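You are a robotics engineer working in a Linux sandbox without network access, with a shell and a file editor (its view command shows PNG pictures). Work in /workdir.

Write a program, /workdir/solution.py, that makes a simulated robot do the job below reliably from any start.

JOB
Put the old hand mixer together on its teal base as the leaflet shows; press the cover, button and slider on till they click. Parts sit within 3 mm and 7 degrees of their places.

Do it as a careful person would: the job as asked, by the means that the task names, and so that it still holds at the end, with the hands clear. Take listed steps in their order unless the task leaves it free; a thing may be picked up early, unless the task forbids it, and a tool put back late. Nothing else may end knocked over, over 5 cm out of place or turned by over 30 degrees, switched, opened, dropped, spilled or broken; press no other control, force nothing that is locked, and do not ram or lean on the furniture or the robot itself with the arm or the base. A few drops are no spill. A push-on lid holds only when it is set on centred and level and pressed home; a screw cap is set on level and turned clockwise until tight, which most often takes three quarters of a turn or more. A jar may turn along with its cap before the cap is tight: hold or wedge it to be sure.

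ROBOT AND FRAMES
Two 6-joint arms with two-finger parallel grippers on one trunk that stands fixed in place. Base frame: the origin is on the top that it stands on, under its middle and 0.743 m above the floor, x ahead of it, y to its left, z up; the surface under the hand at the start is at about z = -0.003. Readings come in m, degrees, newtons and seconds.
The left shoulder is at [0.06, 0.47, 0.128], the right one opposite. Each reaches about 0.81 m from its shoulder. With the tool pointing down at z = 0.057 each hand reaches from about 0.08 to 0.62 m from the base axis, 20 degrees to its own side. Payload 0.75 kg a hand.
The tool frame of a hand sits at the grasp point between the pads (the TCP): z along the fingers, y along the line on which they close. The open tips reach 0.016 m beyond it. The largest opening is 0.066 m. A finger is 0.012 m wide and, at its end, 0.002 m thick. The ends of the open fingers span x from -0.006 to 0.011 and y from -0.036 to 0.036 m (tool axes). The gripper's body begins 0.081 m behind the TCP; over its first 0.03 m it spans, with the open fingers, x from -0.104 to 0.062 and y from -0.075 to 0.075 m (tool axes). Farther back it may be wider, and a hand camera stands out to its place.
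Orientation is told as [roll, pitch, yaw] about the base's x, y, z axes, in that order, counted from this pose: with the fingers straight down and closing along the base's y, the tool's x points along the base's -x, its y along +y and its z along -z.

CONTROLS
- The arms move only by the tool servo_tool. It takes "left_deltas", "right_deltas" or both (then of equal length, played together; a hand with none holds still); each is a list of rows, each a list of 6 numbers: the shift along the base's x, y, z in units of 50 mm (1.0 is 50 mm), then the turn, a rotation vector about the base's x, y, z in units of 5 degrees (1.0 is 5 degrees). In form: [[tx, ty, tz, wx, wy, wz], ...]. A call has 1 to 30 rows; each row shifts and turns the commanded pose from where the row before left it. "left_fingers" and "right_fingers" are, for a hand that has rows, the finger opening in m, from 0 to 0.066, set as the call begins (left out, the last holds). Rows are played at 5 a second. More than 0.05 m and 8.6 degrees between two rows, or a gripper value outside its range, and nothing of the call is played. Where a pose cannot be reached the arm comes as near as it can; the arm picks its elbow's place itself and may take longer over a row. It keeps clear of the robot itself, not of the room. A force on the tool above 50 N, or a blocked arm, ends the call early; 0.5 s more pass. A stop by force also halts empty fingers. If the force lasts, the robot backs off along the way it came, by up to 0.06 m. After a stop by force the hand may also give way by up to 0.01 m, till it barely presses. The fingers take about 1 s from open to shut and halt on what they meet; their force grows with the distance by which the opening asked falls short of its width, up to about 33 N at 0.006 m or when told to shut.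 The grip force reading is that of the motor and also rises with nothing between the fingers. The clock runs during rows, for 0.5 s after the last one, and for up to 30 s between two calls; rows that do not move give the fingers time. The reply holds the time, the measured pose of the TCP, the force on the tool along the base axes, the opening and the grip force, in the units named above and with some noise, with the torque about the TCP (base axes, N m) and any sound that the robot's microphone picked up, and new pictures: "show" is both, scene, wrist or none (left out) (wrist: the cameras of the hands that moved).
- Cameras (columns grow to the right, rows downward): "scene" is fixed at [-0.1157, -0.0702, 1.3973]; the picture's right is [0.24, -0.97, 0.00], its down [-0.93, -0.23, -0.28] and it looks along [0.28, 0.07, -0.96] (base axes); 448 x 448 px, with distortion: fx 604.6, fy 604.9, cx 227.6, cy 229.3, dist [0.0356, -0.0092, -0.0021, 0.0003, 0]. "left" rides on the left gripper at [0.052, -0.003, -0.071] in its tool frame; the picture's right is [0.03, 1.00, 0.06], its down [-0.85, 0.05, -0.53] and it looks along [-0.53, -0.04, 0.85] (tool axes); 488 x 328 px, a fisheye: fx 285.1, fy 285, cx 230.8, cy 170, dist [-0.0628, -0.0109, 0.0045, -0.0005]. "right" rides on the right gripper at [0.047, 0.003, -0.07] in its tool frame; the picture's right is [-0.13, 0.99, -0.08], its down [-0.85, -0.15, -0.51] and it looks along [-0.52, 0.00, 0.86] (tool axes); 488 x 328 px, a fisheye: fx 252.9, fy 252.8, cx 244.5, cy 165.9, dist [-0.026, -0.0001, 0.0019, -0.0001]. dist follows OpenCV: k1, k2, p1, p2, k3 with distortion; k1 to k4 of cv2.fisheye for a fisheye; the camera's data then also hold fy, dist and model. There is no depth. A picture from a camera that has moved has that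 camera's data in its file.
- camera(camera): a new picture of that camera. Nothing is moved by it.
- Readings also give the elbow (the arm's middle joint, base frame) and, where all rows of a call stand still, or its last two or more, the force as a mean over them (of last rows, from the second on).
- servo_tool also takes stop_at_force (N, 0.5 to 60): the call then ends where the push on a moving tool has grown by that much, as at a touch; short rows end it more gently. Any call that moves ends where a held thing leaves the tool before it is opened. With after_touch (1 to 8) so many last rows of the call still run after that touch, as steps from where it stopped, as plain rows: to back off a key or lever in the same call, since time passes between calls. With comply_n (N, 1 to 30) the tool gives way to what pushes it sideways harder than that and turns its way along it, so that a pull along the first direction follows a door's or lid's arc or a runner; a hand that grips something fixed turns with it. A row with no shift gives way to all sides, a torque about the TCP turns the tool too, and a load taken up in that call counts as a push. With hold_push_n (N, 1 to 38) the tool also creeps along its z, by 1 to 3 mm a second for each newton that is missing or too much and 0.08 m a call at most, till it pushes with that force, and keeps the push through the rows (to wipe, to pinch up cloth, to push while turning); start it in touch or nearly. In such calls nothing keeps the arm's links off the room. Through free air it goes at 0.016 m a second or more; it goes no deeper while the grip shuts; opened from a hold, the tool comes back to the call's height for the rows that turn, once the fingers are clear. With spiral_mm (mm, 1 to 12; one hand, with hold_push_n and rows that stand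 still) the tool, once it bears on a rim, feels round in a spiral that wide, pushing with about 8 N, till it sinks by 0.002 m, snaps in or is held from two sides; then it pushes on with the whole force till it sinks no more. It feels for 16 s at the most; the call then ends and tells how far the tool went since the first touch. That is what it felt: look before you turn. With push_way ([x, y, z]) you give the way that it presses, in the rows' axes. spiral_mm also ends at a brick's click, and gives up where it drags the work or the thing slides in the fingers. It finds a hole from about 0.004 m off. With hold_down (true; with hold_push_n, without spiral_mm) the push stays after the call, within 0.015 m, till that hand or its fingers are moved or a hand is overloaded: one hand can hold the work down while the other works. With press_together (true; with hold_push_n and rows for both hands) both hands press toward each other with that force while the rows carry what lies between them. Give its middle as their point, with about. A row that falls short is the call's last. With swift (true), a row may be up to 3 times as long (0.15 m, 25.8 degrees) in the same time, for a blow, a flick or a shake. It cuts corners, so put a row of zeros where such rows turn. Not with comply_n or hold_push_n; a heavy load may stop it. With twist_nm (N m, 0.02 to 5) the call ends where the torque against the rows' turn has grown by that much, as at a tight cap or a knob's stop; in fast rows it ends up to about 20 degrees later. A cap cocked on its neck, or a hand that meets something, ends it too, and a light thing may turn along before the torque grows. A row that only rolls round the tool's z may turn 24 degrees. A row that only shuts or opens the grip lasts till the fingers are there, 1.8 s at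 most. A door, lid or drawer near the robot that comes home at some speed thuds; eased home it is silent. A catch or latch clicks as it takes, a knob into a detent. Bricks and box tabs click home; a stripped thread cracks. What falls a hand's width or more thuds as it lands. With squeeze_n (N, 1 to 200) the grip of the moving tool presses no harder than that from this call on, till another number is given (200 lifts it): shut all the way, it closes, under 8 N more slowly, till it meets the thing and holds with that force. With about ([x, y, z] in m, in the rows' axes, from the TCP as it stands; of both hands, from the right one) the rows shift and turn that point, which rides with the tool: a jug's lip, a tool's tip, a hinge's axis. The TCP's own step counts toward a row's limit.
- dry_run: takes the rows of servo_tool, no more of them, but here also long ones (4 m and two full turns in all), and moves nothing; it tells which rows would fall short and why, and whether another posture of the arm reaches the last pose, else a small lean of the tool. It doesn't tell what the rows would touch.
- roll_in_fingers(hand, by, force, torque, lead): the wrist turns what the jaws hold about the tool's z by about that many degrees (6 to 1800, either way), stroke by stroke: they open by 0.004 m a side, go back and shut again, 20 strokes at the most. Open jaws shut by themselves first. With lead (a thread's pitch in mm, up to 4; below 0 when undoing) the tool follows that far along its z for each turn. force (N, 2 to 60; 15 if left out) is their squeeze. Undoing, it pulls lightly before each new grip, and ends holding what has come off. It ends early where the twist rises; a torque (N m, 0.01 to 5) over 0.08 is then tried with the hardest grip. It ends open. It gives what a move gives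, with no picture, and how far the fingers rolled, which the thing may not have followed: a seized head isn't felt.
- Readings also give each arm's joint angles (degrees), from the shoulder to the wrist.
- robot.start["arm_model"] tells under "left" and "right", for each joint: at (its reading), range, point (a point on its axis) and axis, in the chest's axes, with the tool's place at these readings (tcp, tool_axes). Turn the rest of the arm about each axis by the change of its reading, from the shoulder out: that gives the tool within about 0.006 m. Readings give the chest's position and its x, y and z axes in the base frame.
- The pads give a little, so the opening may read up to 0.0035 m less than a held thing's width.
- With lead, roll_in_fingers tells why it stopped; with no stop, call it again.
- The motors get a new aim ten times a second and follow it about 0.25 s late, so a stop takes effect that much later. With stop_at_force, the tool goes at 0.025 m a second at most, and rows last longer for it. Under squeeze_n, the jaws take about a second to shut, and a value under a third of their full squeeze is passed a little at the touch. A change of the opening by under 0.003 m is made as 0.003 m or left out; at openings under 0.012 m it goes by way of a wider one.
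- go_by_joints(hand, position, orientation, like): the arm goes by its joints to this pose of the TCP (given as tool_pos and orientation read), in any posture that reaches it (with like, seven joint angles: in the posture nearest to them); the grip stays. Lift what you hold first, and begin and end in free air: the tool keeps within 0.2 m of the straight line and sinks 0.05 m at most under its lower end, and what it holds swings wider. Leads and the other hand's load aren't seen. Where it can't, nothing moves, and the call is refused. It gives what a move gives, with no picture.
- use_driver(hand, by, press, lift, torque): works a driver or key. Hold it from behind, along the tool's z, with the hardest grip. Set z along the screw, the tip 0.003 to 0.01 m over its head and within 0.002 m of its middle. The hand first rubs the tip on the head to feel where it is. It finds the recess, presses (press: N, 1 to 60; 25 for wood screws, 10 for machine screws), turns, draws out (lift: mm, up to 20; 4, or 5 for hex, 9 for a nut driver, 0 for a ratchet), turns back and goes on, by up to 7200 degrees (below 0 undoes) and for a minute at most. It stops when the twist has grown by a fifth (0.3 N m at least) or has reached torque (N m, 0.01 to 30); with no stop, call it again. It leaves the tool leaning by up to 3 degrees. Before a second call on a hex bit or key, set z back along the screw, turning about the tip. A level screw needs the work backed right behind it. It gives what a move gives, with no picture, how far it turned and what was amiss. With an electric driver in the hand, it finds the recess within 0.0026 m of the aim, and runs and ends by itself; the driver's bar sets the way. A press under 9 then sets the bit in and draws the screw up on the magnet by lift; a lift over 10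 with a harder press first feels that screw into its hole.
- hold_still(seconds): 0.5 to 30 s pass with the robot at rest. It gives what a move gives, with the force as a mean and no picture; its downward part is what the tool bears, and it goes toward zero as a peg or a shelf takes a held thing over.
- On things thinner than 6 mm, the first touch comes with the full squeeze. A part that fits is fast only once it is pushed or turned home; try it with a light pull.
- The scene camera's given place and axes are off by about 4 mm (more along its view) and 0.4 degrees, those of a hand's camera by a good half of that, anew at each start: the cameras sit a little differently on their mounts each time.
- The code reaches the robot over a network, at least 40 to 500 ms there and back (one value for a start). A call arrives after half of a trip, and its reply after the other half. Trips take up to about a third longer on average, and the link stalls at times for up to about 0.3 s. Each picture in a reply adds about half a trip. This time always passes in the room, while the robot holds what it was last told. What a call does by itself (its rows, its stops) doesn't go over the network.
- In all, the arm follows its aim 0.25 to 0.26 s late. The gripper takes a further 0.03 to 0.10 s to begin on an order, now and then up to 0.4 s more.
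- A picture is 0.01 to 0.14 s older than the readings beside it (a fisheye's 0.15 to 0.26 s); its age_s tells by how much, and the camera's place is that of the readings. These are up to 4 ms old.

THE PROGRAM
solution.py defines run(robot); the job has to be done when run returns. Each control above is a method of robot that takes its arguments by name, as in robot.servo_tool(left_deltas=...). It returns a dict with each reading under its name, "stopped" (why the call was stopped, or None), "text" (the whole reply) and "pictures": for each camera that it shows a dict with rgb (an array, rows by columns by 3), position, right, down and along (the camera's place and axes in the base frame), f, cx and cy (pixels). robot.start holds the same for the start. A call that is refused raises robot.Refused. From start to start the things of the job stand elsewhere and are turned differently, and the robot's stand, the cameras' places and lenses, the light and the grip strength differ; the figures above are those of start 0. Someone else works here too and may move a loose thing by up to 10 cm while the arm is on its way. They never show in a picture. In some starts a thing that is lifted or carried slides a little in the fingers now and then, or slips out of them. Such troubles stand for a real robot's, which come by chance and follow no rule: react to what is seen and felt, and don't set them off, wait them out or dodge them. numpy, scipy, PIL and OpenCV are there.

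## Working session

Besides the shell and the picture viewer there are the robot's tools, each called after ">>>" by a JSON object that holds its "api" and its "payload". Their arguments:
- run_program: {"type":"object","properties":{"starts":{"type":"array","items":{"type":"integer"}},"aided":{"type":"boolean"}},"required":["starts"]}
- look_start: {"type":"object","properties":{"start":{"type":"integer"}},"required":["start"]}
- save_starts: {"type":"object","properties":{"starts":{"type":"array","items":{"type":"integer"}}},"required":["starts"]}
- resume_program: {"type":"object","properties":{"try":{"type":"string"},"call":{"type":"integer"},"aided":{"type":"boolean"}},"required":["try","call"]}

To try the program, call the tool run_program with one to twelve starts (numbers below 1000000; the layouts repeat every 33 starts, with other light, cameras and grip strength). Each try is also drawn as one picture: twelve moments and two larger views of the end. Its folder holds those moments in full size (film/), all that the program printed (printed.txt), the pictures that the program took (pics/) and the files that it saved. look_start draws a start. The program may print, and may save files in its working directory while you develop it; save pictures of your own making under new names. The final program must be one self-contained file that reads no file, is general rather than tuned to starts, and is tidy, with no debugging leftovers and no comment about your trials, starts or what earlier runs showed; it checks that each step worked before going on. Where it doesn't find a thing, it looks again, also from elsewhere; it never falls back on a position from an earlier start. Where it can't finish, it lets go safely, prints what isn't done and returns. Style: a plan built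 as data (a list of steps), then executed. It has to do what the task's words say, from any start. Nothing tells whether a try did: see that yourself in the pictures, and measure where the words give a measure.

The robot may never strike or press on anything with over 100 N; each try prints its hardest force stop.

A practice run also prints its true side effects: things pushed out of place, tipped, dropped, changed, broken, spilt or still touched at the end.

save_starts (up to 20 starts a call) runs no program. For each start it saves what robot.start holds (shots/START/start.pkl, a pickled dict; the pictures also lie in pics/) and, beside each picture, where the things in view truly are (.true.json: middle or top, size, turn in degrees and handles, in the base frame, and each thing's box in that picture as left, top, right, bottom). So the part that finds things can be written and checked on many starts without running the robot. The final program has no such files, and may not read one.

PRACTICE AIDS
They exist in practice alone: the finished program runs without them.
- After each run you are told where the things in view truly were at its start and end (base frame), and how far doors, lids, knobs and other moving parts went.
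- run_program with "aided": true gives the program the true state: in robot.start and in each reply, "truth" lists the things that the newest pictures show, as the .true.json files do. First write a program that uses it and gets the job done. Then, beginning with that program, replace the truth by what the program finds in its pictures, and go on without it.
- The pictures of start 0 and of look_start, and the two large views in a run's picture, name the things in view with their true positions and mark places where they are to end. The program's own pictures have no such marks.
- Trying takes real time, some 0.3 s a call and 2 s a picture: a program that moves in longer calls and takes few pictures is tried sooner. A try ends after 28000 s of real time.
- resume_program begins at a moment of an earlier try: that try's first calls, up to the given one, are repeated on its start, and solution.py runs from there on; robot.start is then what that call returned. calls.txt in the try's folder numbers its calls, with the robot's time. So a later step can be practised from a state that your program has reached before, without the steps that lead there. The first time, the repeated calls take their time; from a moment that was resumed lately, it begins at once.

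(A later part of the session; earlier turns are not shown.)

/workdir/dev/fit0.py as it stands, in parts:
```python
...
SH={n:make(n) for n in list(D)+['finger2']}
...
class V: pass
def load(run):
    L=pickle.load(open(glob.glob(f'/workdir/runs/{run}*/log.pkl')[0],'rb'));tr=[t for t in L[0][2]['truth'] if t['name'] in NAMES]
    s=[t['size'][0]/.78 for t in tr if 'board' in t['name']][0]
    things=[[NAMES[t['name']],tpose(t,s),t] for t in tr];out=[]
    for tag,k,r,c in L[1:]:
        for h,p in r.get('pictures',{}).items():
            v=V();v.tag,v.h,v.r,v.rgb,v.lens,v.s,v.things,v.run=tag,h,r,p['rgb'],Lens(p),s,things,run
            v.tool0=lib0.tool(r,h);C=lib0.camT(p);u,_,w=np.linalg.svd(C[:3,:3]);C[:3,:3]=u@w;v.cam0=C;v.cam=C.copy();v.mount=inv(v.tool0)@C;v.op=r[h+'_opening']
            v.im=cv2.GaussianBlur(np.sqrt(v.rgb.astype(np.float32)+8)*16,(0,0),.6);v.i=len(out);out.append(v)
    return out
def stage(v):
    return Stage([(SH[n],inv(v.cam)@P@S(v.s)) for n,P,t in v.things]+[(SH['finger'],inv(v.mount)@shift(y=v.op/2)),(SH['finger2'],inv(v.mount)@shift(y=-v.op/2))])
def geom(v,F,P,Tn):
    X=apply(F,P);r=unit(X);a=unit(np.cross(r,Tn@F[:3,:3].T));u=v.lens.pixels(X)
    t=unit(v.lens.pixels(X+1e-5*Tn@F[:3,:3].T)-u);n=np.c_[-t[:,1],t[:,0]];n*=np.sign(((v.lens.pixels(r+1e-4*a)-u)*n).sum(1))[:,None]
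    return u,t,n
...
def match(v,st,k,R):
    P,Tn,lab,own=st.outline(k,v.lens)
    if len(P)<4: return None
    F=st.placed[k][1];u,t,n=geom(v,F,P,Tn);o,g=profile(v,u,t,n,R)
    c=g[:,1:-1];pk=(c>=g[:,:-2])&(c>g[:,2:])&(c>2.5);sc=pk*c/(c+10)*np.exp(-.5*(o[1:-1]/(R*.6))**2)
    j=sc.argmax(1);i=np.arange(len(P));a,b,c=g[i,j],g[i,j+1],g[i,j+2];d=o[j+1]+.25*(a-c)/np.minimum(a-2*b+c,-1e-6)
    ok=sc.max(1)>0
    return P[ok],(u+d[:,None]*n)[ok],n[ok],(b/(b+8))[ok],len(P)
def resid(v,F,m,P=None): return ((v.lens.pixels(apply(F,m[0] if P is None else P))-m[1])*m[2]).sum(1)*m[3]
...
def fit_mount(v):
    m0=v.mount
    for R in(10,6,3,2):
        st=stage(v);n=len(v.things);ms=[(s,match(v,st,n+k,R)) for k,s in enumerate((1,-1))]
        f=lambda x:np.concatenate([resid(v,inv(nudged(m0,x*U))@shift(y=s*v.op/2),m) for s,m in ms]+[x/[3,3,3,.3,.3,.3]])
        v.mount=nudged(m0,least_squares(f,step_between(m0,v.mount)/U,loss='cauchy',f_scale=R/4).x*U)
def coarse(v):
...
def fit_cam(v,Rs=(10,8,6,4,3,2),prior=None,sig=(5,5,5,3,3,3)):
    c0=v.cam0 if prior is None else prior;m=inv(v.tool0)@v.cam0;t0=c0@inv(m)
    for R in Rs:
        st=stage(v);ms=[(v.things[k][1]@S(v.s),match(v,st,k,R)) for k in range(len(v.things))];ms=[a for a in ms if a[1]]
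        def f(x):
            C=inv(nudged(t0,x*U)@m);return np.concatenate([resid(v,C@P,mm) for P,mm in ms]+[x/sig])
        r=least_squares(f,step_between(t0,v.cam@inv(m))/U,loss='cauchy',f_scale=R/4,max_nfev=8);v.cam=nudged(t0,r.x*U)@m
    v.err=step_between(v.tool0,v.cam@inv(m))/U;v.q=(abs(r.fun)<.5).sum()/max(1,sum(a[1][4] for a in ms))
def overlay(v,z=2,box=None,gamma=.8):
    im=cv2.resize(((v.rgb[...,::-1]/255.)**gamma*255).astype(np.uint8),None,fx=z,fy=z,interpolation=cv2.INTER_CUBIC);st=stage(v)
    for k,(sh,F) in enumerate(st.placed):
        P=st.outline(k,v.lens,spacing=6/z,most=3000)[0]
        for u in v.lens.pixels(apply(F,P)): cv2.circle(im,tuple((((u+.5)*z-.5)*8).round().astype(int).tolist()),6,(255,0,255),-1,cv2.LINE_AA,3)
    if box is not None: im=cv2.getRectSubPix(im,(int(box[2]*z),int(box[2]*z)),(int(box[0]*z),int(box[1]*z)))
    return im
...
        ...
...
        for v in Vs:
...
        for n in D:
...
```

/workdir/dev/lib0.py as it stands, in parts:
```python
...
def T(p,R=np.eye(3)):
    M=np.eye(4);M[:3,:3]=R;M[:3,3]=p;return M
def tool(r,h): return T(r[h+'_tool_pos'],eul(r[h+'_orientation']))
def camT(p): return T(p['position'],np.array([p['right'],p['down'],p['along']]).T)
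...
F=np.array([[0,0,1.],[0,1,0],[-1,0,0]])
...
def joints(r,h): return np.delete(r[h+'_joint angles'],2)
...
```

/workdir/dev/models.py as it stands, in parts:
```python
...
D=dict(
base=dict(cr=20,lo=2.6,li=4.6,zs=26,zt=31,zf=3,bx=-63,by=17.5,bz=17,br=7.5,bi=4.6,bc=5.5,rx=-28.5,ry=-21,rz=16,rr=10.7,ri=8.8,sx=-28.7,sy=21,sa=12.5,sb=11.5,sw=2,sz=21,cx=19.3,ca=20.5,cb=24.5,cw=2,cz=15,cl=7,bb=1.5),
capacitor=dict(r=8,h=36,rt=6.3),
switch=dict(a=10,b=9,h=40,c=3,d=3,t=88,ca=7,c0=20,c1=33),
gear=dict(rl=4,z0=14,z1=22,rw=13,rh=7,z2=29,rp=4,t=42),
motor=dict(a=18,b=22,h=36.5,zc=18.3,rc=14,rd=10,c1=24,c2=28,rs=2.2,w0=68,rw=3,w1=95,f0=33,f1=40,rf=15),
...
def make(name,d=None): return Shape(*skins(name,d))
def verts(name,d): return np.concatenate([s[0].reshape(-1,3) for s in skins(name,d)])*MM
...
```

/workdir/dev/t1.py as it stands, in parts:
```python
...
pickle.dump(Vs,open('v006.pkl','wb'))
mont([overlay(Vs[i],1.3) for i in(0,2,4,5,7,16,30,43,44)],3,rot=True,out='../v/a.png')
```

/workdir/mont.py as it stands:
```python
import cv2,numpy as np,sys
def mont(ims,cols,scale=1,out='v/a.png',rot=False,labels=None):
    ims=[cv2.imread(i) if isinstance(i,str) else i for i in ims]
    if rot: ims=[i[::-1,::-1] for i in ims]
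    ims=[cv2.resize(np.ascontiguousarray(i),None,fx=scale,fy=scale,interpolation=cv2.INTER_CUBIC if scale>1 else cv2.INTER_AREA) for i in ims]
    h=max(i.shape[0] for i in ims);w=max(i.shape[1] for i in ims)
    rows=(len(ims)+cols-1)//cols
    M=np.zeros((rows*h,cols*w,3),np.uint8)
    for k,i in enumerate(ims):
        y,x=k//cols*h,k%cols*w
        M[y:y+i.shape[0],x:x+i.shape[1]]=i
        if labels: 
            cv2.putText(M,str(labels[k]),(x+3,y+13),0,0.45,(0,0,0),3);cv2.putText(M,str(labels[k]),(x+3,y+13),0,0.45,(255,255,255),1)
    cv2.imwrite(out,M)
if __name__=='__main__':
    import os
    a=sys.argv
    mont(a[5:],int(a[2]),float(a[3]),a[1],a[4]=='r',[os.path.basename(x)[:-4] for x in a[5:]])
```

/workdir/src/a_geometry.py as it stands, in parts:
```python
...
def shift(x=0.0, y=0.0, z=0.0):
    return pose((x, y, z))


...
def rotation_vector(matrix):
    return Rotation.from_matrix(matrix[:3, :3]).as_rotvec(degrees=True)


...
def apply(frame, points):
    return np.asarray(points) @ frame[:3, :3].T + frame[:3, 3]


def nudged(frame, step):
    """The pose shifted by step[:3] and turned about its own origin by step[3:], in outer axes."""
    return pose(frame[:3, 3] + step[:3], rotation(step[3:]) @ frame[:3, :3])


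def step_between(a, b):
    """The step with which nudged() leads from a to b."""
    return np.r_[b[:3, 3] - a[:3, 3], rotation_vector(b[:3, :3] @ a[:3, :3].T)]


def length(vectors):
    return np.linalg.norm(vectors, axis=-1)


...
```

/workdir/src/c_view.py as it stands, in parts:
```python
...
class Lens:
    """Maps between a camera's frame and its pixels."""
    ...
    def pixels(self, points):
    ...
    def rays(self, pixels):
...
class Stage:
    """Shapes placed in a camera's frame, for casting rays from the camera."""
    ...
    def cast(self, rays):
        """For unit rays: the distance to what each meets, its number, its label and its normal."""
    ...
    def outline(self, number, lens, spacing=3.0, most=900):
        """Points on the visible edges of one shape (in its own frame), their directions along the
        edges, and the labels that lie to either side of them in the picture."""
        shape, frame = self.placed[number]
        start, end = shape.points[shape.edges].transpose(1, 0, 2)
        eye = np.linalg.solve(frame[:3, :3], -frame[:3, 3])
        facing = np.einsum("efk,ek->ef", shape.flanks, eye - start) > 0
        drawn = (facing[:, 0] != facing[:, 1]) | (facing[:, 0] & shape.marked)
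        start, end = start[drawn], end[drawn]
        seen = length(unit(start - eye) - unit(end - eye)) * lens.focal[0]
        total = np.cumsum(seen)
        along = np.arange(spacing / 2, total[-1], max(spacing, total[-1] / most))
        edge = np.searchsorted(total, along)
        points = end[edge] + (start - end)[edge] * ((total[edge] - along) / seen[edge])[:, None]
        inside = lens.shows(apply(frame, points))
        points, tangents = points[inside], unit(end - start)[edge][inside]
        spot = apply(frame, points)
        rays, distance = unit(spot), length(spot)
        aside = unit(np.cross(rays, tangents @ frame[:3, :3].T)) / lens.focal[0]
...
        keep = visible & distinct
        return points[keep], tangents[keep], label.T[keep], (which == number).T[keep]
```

View /workdir/v/a.png

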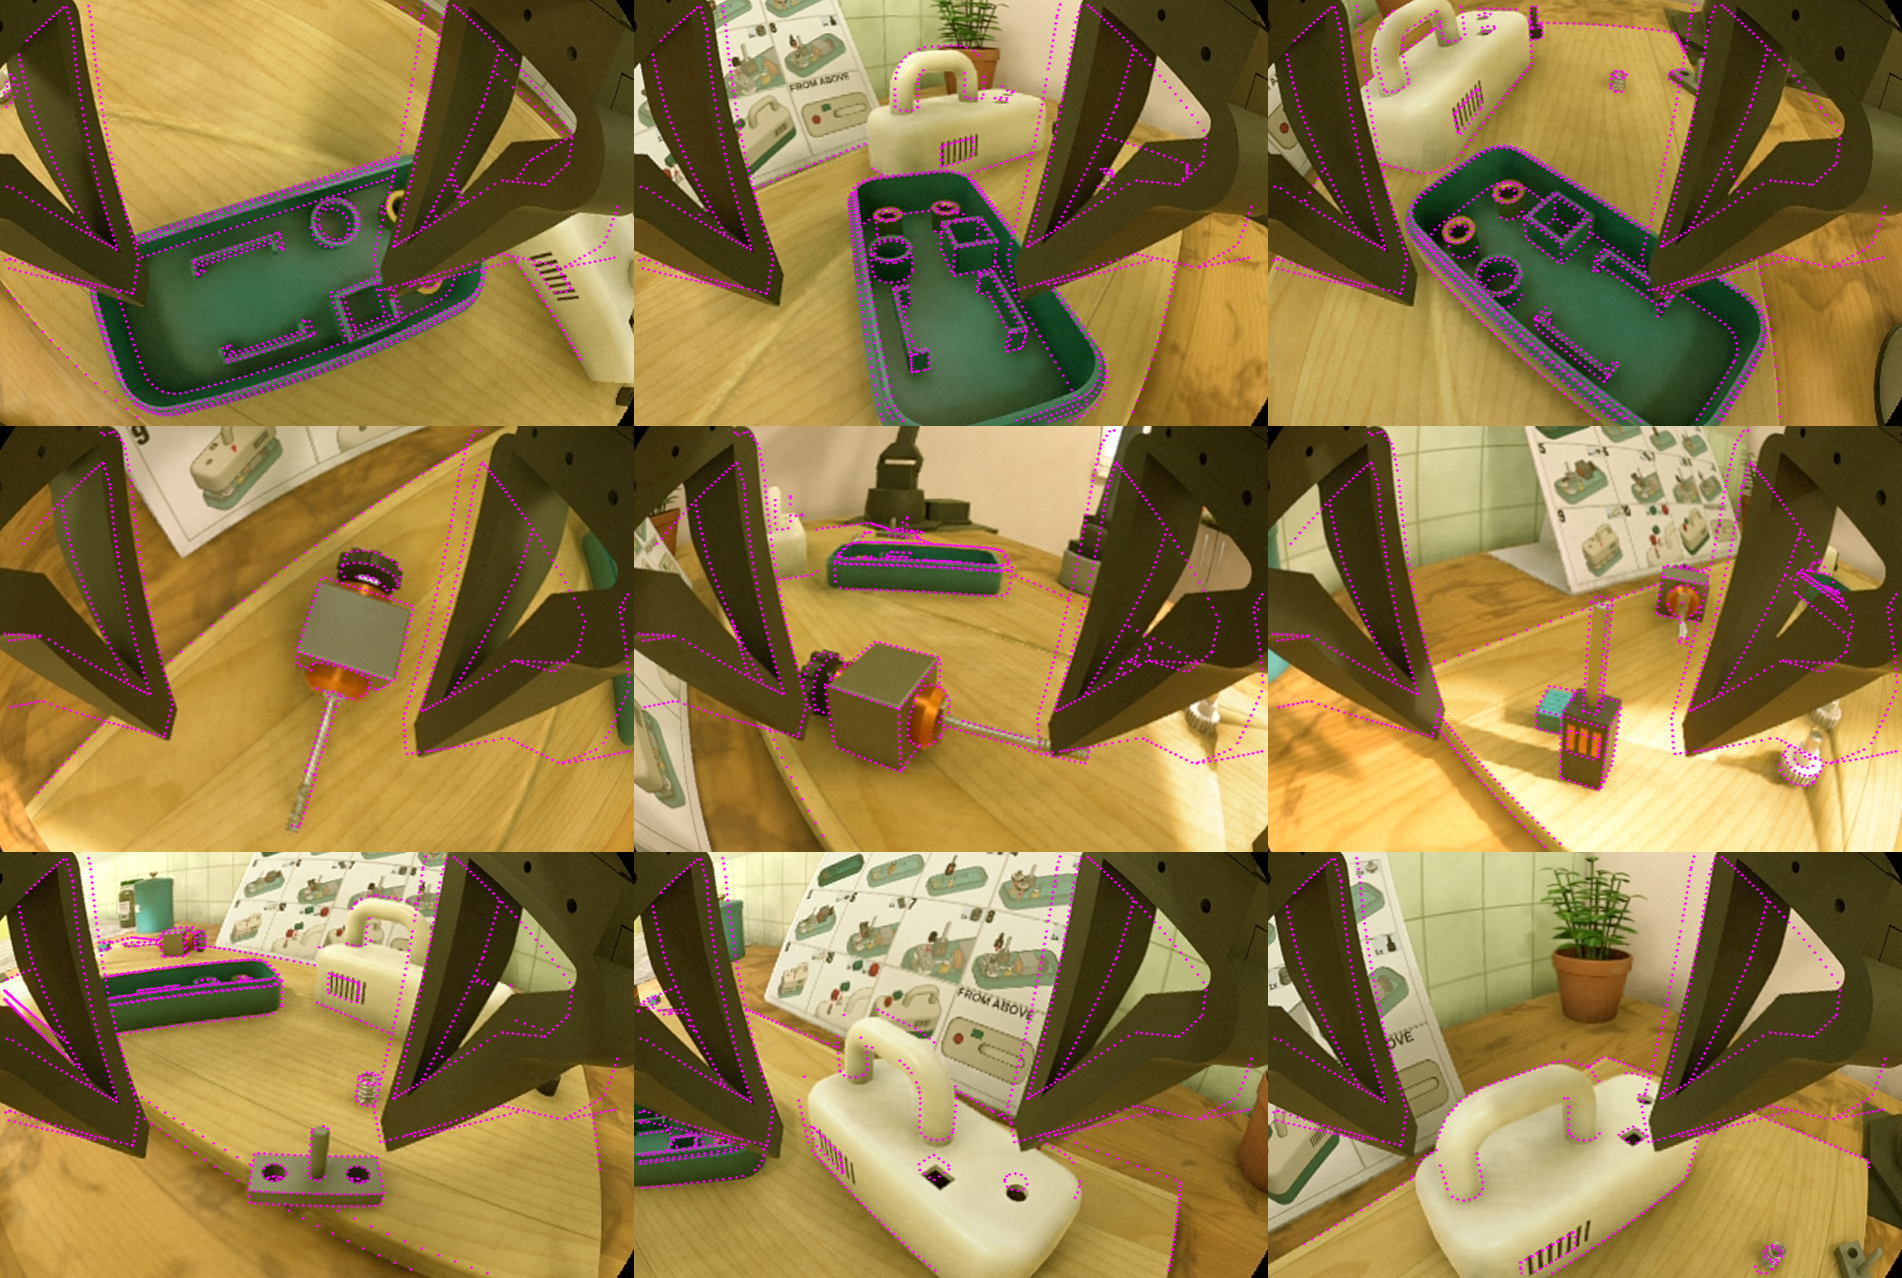

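```bash
cd /workdir; python3 - <<'E'
s=open('/workdir/src/c_view.py').read()
a=s.index("        depth, which, label, normal = (np.stack")
s=s[:a]+'''        rays = np.stack([rays - 0.2 * aside, rays + 0.2 * aside])
        depth, which, label, normal = (np.stack(np.split(found, 2)) for found in self.cast(rays.reshape(-1, 3)))
        touching = (which == number) & (abs(((rays * depth[..., None] - spot) * normal).sum(2)) < 0.3 * MM)
        visible = (touching | (depth > distance - MM)).all(0) & touching.any(0)
        distinct = (label[0] != label[1]) | ((normal[0] * normal[1]).sum(1) < 0.6) | (depth.max(0) > distance + 4 * MM)
        keep = visible & distinct
        return points[keep], tangents[keep], label.T[keep], (which == number).T[keep]
'''
open('/workdir/src/c_view.py','w').write(s)
E
cd dev; cat >> fit0.py <<'E'
import scipy.sparse as sp
def attach(sh,P):
    a,b=sh.points[sh.edges].transpose(1,0,2);d=b-a;L2=(d*d).sum(1)
    t=np.clip((P@d.T-(a*d).sum(1))/L2,0,1);e=((P[:,None]-a-t[...,None]*d)**2).sum(2).argmin(1)
    return sh.edges[e,0],sh.edges[e,1],t[np.arange(len(P)),e][:,None]
def dverts(n,keys):
    b=n.rstrip('2');v0=verts(n,D[b]);return np.stack([(verts(n,{**D[b],k:D[b][k]+.01})-v0)/.01 for k in keys],-1) if keys else np.zeros(v0.shape+(0,))
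def grad(v,X,m):
    u=v.lens.pixels(X);return np.stack([((v.lens.pixels(X+e*1e-6)-u)*m[2]).sum(1)/1e-6 for e in np.eye(3)],1)*m[3][:,None]
def j6(g,X): return np.c_[g*MM,np.cross(X,g)*np.pi/180]
def savedims():
    json.dump({n:{k:round(float(x),2) for k,x in d.items()} for n,d in D.items()},open('/workdir/dev/dims.json','w'))
def bundle(Vs,names,Rs,fixed={},ps=.4):
    D0={n:dict(D[n]) for n in D}
    for R in Rs:
        idx={};N=0
        def alloc(k,n):
            nonlocal N
            if k not in idx: idx[k]=np.arange(N,N+n);N+=n
            return idx[k]
        keys={n:[k for k in D[n] if n in names and k not in fixed.get(n,())] for n in D};dV={n:dverts(n,keys[n]) for n in D};blocks=[];TH={}
        for v in Vs:
            st=stage(v);tl=v.cam@inv(v.cam0)@v.tool0;ci=alloc(id(v),6);w=1/np.array([6,6,6,4,4,4]);blocks.append((ci,np.diag(w),step_between(v.tool0,tl)/U*w));good=tot=0
            for k,th in enumerate(v.things):
                m=match(v,st,k,R)
                if not m: continue
                n=th[0];TH[id(th)]=th;F=st.placed[k][1];X=apply(F,m[0]);r=resid(v,F,m);g=grad(v,X,m);gw=g@v.cam[:3,:3].T;Xw=apply(v.cam,X)
                a,b,t=attach(SH[n],m[0]);dP=dV[n][a]*(1-t[...,None])+dV[n][b]*t[...,None]
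                J=np.c_[-j6(gw,Xw-tl[:3,3]),j6(gw,Xw-th[1][:3,3]),np.einsum('ni,nik->nk',g@F[:3,:3],dP)];w=1/np.sqrt(1+(r/(R/4))**2)/.7
                blocks.append((np.r_[ci,alloc(id(th),6),alloc(n,len(keys[n]))],J*w[:,None],r*w));good+=(abs(r/m[3])<.7).sum();tot+=m[4]
            v.q=good/max(tot,1)
        for k,th in TH.items():
            t=th[2];s=[v.s for v in Vs if any(x is th for x in v.things)][0];c=apply(th[1],SH[th[0]].middle*s)
            blocks.append((idx[k],j6(np.eye(3),np.tile(c-th[1][:3,3],(3,1)))/(ps*MM),(c-t['centre'])/(ps*MM)))
            if t['tilt']==0: w=1/np.array([.02,.02,.3]);blocks.append((idx[k][3:],np.diag(w),rotation_vector(th[1]@rz(-t['yaw']))*w))
            else: blocks.append((idx[k][3:],np.eye(3)*.3,np.zeros(3)))
        for n in D:
            if n in idx: blocks.append((idx[n],np.eye(len(keys[n]))/1.5,np.array([D[n][k]-D0[n][k] for k in keys[n]])/1.5))
        H=np.zeros((N,N));b=np.zeros(N)
        for i,J,r in blocks: H[np.ix_(i,i)]+=J.T@J;b[i]+=J.T@r
        x=-np.linalg.solve(H,b)
        for v in Vs: m=inv(v.tool0)@v.cam0;v.cam=nudged(v.cam@inv(m),x[idx[id(v)]]*U)@m;v.err=step_between(v.tool0,v.cam@inv(m))/U
        for k,th in TH.items(): th[1]=nudged(th[1],x[idx[k]]*U)
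        for n in D:
            if n in idx and keys[n]:
                for k,d in zip(keys[n],x[idx[n]]): D[n][k]+=d
                SH[n]=make(n)
        print(R,round(np.mean([v.q for v in Vs]),3),end='; ')
def pd(names):
    print()
    for n in names: print(n,' '.join(f'{k}={x:.1f}' for k,x in D[n].items()))
E
cat > t2.py <<'E'
from fit0 import *
# own-camera finger fit over many starts (mount noise averages out), plus views from the other hand
Vs=[]
for s in range(24):
    r=pickle.load(open(f'../shots/{s}/start.pkl','rb'))
    for h in HANDS:
        p=r['pictures'][h];v=V();v.rgb,v.lens,v.things,v.op,v.s=p['rgb'],Lens(p),[],r[h+'_opening'],1;v.m0=v.mount=inv(lib0.tool(r,h))@lib0.camT(p);v.cam=np.eye(4)
        v.im=cv2.GaussianBlur(np.log(v.rgb.astype(np.float32)+15)*60,(0,0),.8);v.key=(s,h);Vs.append(v)
W=load('007')
for v in W[14:16]+W[20:]: v.things=[];v.m0=v.mount;v.key=(12,'left');v.im=cv2.GaussianBlur(np.log(v.rgb.astype(np.float32)+15)*60,(0,0),.8);Vs.append(v)
D['finger'].update(sl=11,y0=.7,n2x=31,n3x=32.5,n4x=30,n5x=23,n1x=23,i1x=15,i2x=21,i3x=22,y2=20,y3=23,y4=24,y1=7,yt=1.7)
keys=[k for k in D['finger']];D0=dict(D['finger'])
O=W[:7]
for v in O: v.F0=v.F=inv(v.cam0)@lib0.tool(v.r,'left');v.op2=v.r['left_opening'];v.im=cv2.GaussianBlur(np.log(v.rgb.astype(np.float32)+15)*60,(0,0),.8)
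def ost(v): return Stage([(SH[n],v.F@shift(y=s*v.op2/2)) for n,s in(('finger',1),('finger2',-1))])
for v in O:
    st=ost(v);gx,gy=[np.pad(cv2.Sobel(v.im,-1,*a).sum(2)/24,40) for a in((1,0),(0,1))];acc=0
    for k in(0,1):
        P,Tn,lab,own=st.outline(k,v.lens);u,t,n=geom(v,st.placed[k][1],P,Tn);sg=own[:,0]*1.-own[:,1]
        for (x,y),(a,b),w in zip(u.round().astype(int),n,sg): acc=acc+np.tanh((gx[y:y+81,x:x+81]*a+gy[y:y+81,x:x+81]*b)/15)*w
    y,x=np.unravel_index(cv2.GaussianBlur(acc,(0,0),2).argmax(),acc.shape);v.F=shift((x-40)/270*.15,(y-40)/270*.15)@v.F
for it,R in enumerate((14,14,14,12,12,10,10,8,8,6,6,5,5,4,4,3,3,3,2,2,2,2)):
    for n in('finger','finger2'): SH[n]=make(n)
    dV={n:dverts(n,keys) for n in('finger','finger2')};ks=list(dict.fromkeys([v.key for v in Vs]+[id(v) for v in O]));K=len(keys);N=K+6*len(ks);H=np.zeros((N,N));b=np.zeros(N);q=[]
    def add(i,J,r): H[np.ix_(i,i)]+=J.T@J;b[i]+=J.T@r
    for v in Vs+O:
        o=any(v is x for x in O);st=ost(v) if o else stage(v);ci=K+6*ks.index(id(v) if o else v.key)+np.arange(6)
        if o: add(ci,np.eye(6)/6,step_between(v.F0,v.F)/U/6)
        else: w=1/np.array([1.5,1.5,1.5,.15,.15,.15]);add(ci,np.diag(w),step_between(v.m0,v.mount)/U*w)
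        for k,n in enumerate(('finger','finger2')):
            m=match(v,st,k,R if not o else max(2,R/2));F=st.placed[k][1];X=apply(F,m[0]);r=resid(v,F,m);g=grad(v,X,m);a,c,t=attach(SH[n],m[0]);dP=dV[n][a]*(1-t[...,None])+dV[n][c]*t[...,None]
            J=np.c_[np.einsum('ni,nik->nk',g@F[:3,:3],dP),j6(g,X-v.F[:3,3]) if o else -j6(g@v.mount[:3,:3].T,X@v.mount[:3,:3].T)];w=1/np.sqrt(1+(r/(R/3))**2)/(R/2)*(2 if o else np.clip(length(X)/.08,0,1))*(m[0][:,2]>-.06)
            add(np.r_[np.arange(K),ci],J*w[:,None],r*w);q.append((abs(r/m[3])<1).mean())
    add(np.arange(K),np.eye(K)/1,np.array([D['finger'][k]-D0[k] for k in keys])/1)
    x=-np.linalg.solve(H,b)
    for k,d in zip(keys,x): D['finger'][k]+=d
    for v in Vs: v.mount=nudged(v.mount,x[K+6*ks.index(v.key):][:6]*U)
    for v in O: v.F=nudged(v.F,x[K+6*ks.index(id(v)):][:6]*U)
    print(R,round(np.mean(q),2),end='; ')
pd(['finger']);savedims()
E=np.array([step_between(v.m0,v.mount)/U for v in Vs]);print(E.mean(0),E.std(0))
ims=[overlay(v,1.3) for v in(Vs[0],Vs[5],Vs[10],Vs[-1])]
for v in(O[0],O[5]): v.things=[(n,v.cam@v.F@shift(y=s*v.op2/2),0) for n,s in(('finger',1),('finger2',-1))];ims.append(overlay(v,1.3))
mont(ims,3,rot=True,out='../v/a.png')
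E
time python3 t2.py
```

```text
14 0.16; 14 0.21; 14 0.25; 12 0.31; 12 0.36; 10 0.43; 10 0.48; 8 0.55; 8 0.59; 6 0.64; 6 0.67; 5 0.7; 5 0.71; 4 0.73; 4 0.74; 3 0.76; 3 0.76; 3 0.77; 2 0.8; 2 0.81; 2 0.81; 2 0.81; 
finger t0=9.7 t1=-0.8 tz=17.0 n1x=17.8 n1z=-25.2 n2x=27.4 n2z=-37.5 n3x=30.6 n3z=-48.3 n4x=26.7 n4z=-53.5 n5x=23.4 n5z=-56.9 f1x=-19.8 f1z=-35.6 f2x=-25.2 f2z=-50.7 f3x=-25.1 f3z=-51.9 f4x=-23.1 f4z=-56.1 f5x=-17.6 ax=2.8 az=-0.4 i1x=10.3 i1z=-37.7 i2x=20.4 i2z=-44.5 i3x=21.3 i3z=-49.1 iz=-54.3 j2x=-16.1 sl=10.0 y0=-0.1 yt=-0.1 y1=7.4 y2=21.9 y3=21.1 y4=23.4
[ 0.1  0.  -0.3 -0.  -0.   0. ] [2.1 1.5 2.1 0.1 0.1 0.1]
real	0m17.085s
user	0m32.610s
sys	0m0.291s
```

View /workdir/v/a.png

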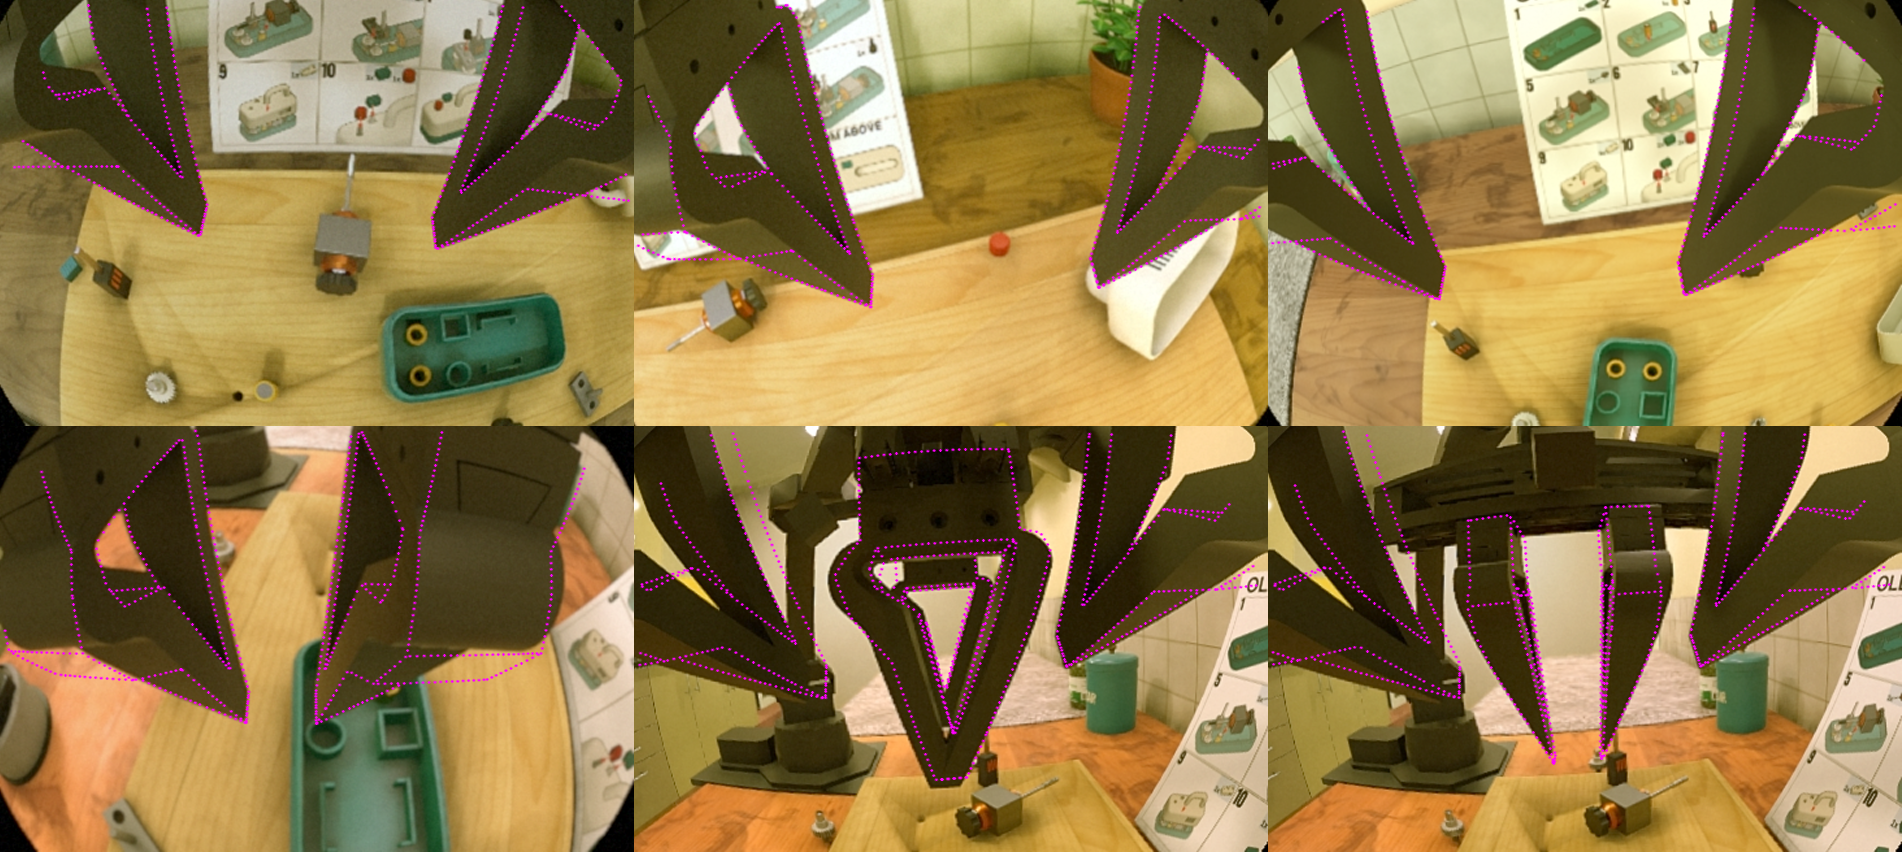

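```bash
cd /workdir/dev; python3 - <<'E'
s=open('t2.py').read()
s=s.replace("D['finger'].update(sl=11,y0=.7,n2x=31,n3x=32.5,n4x=30,n5x=23,n1x=23,i1x=15,i2x=21,i3x=22,y2=20,y3=23,y4=24,y1=7,yt=1.7)","D['finger'].update(n1x=22.5,n1z=-31,n2x=30,n2z=-42,n3x=32,n3z=-48,n4x=29,n4z=-54,i1x=14.5,i1z=-37.5,i2x=21,i2z=-46,i3x=22,i3z=-50,iz=-53,y2=20.5,y3=23,f2x=-23.5,f2z=-45,f3z=-51,f1z=-31,f1x=-18.2)")
a=s.index("for v in O:\n    st=ost(v)");b=s.index("for it,R in")
s=s[:a]+'''for v in O:
    best=(-1e9,);gx,gy=[np.pad(cv2.Sobel(v.im,-1,*a).sum(2)/24,40) for a in((1,0),(0,1))]
    for dz in(-.015,-.01,-.005,0,.005,.01):
      for ro in(-4,-2,0,2,4):
        v.F=nudged(v.F0,np.array([0,0,dz,0,0,ro]));st=ost(v);acc=0;N=0
        for k in(0,1):
            P,Tn,lab,own=st.outline(k,v.lens,6);u,t,n=geom(v,st.placed[k][1],P,Tn);sg=own[:,0]*1.-own[:,1];N+=abs(sg).sum()
            for (x,y),(a,b),w in zip(u.round().astype(int),n,sg): acc=acc+np.tanh((gx[y:y+81,x:x+81]*a+gy[y:y+81,x:x+81]*b)/15)*w
        acc=cv2.GaussianBlur(acc,(0,0),1)/N;y,x=np.unravel_index(acc.argmax(),acc.shape)
        if acc.max()>best[0]: best=(acc.max(),shift((x-40)/270*.15,(y-40)/270*.15)@v.F)
    v.F=best[1]
'''+s[b:].replace("(14,14,14,12,12,10,10,8,8,6,6,5,5,4,4,3,3,3,2,2,2,2)","(14,14,14,12,12,12,10,10,10,8,8,8,8,6,6,6,6,5,5,4,4,3,3,3,2,2,2,2)").replace("np.eye(K)/1,np.array([D['finger'][k]-D0[k] for k in keys])/1","np.eye(K)*(30 if it<5 else 1),np.array([D['finger'][k]-D0[k] for k in keys])")
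open('t2.py','w').write(s)
E
python3 t2.py; cp ../v/a.png ../v/b.png; cat > t1.py <<'E'
from fit0 import *
Vs=load('006')
for h in HANDS:
    vs=[v for v in Vs if v.h==h]
    for v in vs[:3]: m0=v.mount;fit_mount(v);print(h,step_between(m0,v.mount)/U)
    for w in vs: w.mount=v.mount
D['cover'].update(h=51,x0=-9);SH['cover']=make('cover')
for v in Vs:
    coarse(v);fit_cam(v)
names=[n for n in D if n not in('finger','board')]
bundle(Vs,names,(6,5,4,4,3,3,2,2))
pd(names)
pickle.dump(Vs,open('v006.pkl','wb'));savedims()
for v in Vs: print(v.i,v.h[0],round(v.q,2),*v.err.round(1),'|',*lib0.joints(v.r,v.h).round().astype(int))
E
python3 t1.py
```

```text
14 0.16; 14 0.23; 14 0.27; 12 0.31; 12 0.33; 12 0.35; 10 0.44; 10 0.51; 10 0.56; 8 0.63; 8 0.66; 8 0.68; 8 0.69; 6 0.71; 6 0.73; 6 0.74; 6 0.74; 5 0.76; 5 0.76; 4 0.79; 4 0.8; 3 0.81; 3 0.82; 3 0.83; 2 0.86; 2 0.86; 2 0.86; 2 0.86; 
finger t0=10.0 t1=-0.0 tz=18.2 n1x=19.5 n1z=-31.2 n2x=27.2 n2z=-37.5 n3x=29.8 n3z=-47.5 n4x=26.3 n4z=-53.6 n5x=20.6 n5z=-56.4 f1x=-20.0 f1z=-35.3 f2x=-23.6 f2z=-45.1 f3x=-25.2 f3z=-50.4 f4x=-21.7 f4z=-55.2 f5x=-17.5 ax=3.5 az=0.9 i1x=11.6 i1z=-40.6 i2x=20.1 i2z=-49.6 i3x=20.9 i3z=-51.9 iz=-52.9 j2x=-14.6 sl=10.6 y0=-0.1 yt=1.0 y1=8.8 y2=23.6 y3=19.7 y4=25.5
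[ 0.7 -0.1  1.1 -0.1 -0.   0. ] [2.1 1.6 2.1 0.1 0.1 0.1]
left [-0.7  0.7  0.4  0.3  1.4 -0.7]
left [ 1.1 -0.3 -0.7 -0.   0.6 -0.7]
left [-0.5  0.1 -0.1  0.1  1.3 -0.8]
right [-0.7  1.6 -0.7  0.1 -0.3  0. ]
right [-0.7  1.3 -0.6 -0.  -0.3 -0.1]
right [-0.9  1.4 -0.8  0.  -0.4 -0.1]
6 0.499; 5 0.567; 4 0.608; 4 0.627; 3 0.659; 3 0.677; 2 0.703; 2 0.715; 
base cr=22.1 lo=4.3 li=5.9 zs=25.3 zt=30.5 zf=3.9 bx=-60.6 by=17.6 bz=17.5 br=8.6 bi=4.7 bc=5.4 rx=-26.6 ry=-21.1 rz=17.3 rr=11.3 ri=9.0 sx=-26.4 sy=21.0 sa=12.8 sb=11.7 sw=2.4 sz=21.4 cx=21.6 ca=19.8 cb=24.8 cw=2.2 cz=15.3 cl=7.9 bb=2.5
capacitor r=7.6 h=36.3 rt=6.1
switch a=9.7 b=8.9 h=43.0 c=2.7 d=1.9 t=88.0 ca=7.2 c0=23.2 c1=33.3
gear rl=4.0 z0=13.7 z1=21.7 rw=13.4 rh=6.9 z2=29.9 rp=4.2 t=40.8
motor a=16.8 b=21.7 h=35.7 zc=18.0 rc=14.8 rd=9.9 c1=23.3 c2=27.6 rs=0.9 w0=68.5 rw=2.2 w1=93.3 f0=33.0 f1=40.7 rf=16.2
bridge a=10.9 b=26.9 h=7.4 by=17.5 rh=5.0 rp=3.4 t=31.4
spring r=5.7 h=13.8 ri=5.3
plunger r=8.8 h=13.8 rs=3.8 t=37.6 ri=4.3 d=11.0
cover cr=21.5 h=52.1 fr=10.4 w=2.4 x0=-3.1 x1=69.8 zt=92.4 br=22.6 hr=9.5 hy=9.3 px=-59.9 pr=5.3 sx=-26.8 sy=21.0 sa=5.7 sb=5.1 vx=45.2 va=15.2 v0=13.9 v1=33.6
button r=9.2 h=16.2 c=0.1 ri=4.3 d=9.0
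slider a=10.8 b=7.0 h=12.8 ia=3.6 ib=3.6 d=9.0
0 r 0.84 2.1 6.2 -1.3 -0.6 -2.6 0.6 | 61 41 54 10 108 23
1 r 0.79 -1.9 5.9 4.0 -0.2 -2.2 1.6 | 74 4 113 -15 46 42
2 r 0.77 2.2 4.5 4.0 -0.6 -2.4 1.2 | 77 36 65 -18 90 123
3 r 0.72 -2.0 0.7 2.1 -0.9 -2.0 1.2 | 54 5 113 20 51 -57
4 r 0.88 2.3 0.9 2.4 -0.8 -2.3 0.9 | 66 28 73 -1 80 145
5 l 0.71 3.7 4.1 6.5 2.6 4.0 -1.6 | 42 36 61 2 108 3
6 l 0.53 3.1 6.3 -6.1 0.6 0.8 -1.1 | 43 -2 122 0 41 3
7 l 0.64 1.3 -0.1 -1.2 -1.1 1.1 -3.1 | 28 24 85 21 76 -103
8 l 0.57 1.1 3.8 -4.2 5.4 0.7 2.7 | 61 12 104 -23 62 91
9 l 0.71 0.6 2.4 -3.8 0.3 2.3 -3.0 | 41 26 76 0 79 -119
10 l 0.68 1.2 5.8 -0.5 -0.8 2.6 -2.4 | 33 -7 127 -2 84 -7
11 l 0.76 2.1 2.5 -4.1 0.6 1.0 -2.7 | 20 -46 159 10 49 -26
12 l 0.63 1.1 -3.1 1.0 -1.5 1.1 -2.8 | 6 -12 134 18 71 -127
13 l 0.62 3.0 12.2 -2.8 2.6 1.3 -1.6 | 66 -32 153 -24 59 97
14 l 0.66 -0.7 1.1 -2.8 0.3 2.4 -2.9 | 31 -17 134 0 64 -129
15 l 0.88 2.3 5.0 -0.3 -0.8 2.8 -2.5 | 29 4 105 -3 96 -11
16 l 0.72 3.0 2.2 -4.3 0.4 1.0 -2.8 | 18 -29 144 12 48 -29
17 l 0.44 0.1 -1.2 5.6 -0.4 -0.3 -0.9 | 9 1 116 18 75 -123
18 l 0.74 -0.6 10.6 -3.2 2.5 0.3 -2.3 | 50 -22 139 -22 57 81
19 l 0.65 0.3 0.5 -3.1 -0.1 2.6 -2.7 | 26 -4 114 0 71 -134
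20 l 0.58 3.4 7.2 -0.9 0.2 2.9 -2.7 | 54 15 101 7 88 12
21 l 0.7 7.2 8.9 -6.0 2.4 0.0 -2.1 | 69 -21 142 -13 42 36
22 l 0.48 -1.8 -0.4 -2.3 -1.1 1.2 -1.7 | 36 1 120 23 63 -101
23 l 0.44 7.5 12.7 -4.8 2.8 0.2 -0.7 | 80 2 123 -24 60 112
24 l 0.67 1.2 3.8 -3.3 0.9 2.0 -2.9 | 55 6 110 0 66 -106
25 l 0.66 2.7 6.5 -0.7 0.4 2.8 -2.5 | 49 6 114 5 84 7
26 l 0.37 5.4 7.6 -1.2 -0.3 1.2 -0.9 | 58 -28 151 -8 37 22
27 l 0.47 -0.4 1.7 6.7 2.6 2.4 0.7 | 78 -9 136 -24 58 111
28 l 0.71 0.8 3.2 -3.2 0.9 2.2 -2.7 | 49 -3 122 0 64 -112
29 r 0.82 4.1 3.5 0.1 -0.9 -2.2 1.5 | 57 -1 122 8 82 15
30 r 0.78 0.2 6.2 5.7 -0.0 -2.2 1.6 | 82 -36 152 -18 49 52
31 r 0.83 3.6 4.8 4.9 -0.1 -2.1 1.8 | 82 -5 127 -17 70 133
32 r 0.6 -2.6 4.7 5.3 0.1 -2.5 2.2 | 74 -37 144 -9 58 25
33 r 0.91 4.0 -0.7 3.0 -0.9 -2.2 1.6 | 62 -12 132 0 61 142
34 r 0.83 3.6 3.8 0.6 -1.2 -2.2 1.3 | 50 8 108 4 89 9
35 r 0.79 -0.5 4.6 5.2 -0.5 -1.9 1.8 | 59 -22 148 -12 36 27
36 r 0.84 3.1 4.5 5.1 -0.5 -2.0 1.9 | 68 3 122 -21 66 123
37 r 0.75 -2.2 -1.1 2.2 -1.5 -1.3 1.4 | 28 -19 142 25 53 -87
38 r 0.88 3.2 -1.1 3.6 -1.1 -1.9 1.6 | 50 -2 126 0 58 130
39 r 0.88 3.7 3.3 2.5 -1.6 -1.7 1.2 | 29 6 104 -5 94 -11
40 r 0.8 -0.5 1.7 3.6 -1.6 -1.4 1.4 | 16 -25 145 12 41 -32
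41 r 0.75 -4.0 -2.5 3.4 -2.0 -0.5 1.3 | 0 -6 129 23 63 -112
42 r 0.88 2.8 4.5 1.4 -1.3 -2.2 0.8 | 40 26 70 0 109 0
43 r 0.86 0.2 3.9 4.9 -1.3 -2.1 1.0 | 41 -19 126 -1 53 2
44 r 0.85 3.1 4.0 5.9 -1.0 -2.4 1.3 | 59 15 88 -20 84 107
45 r 0.81 -2.6 -0.3 2.2 -1.9 -1.1 0.8 | 16 -2 110 22 72 -90
46 r 0.9 3.2 -0.2 3.8 -1.7 -2.0 0.9 | 41 15 85 -1 81 121
47 r 0.81 -3.0 -0.1 2.3 -1.9 -0.9 1.0 | 9 14 99 22 69 -99
48 l 0.72 2.9 1.7 -3.4 0.4 1.0 -2.7 | 14 -27 145 13 45 -36
49 l 0.48 1.1 -0.4 2.4 -0.8 -0.5 -0.8 | 12 11 113 19 67 -124
50 l 0.63 1.4 10.4 -5.0 3.2 0.0 -2.0 | 52 -15 137 -23 54 83
51 l 0.75 0.0 1.3 -2.5 0.0 2.1 -2.6 | 27 6 115 -1 60 -134
```

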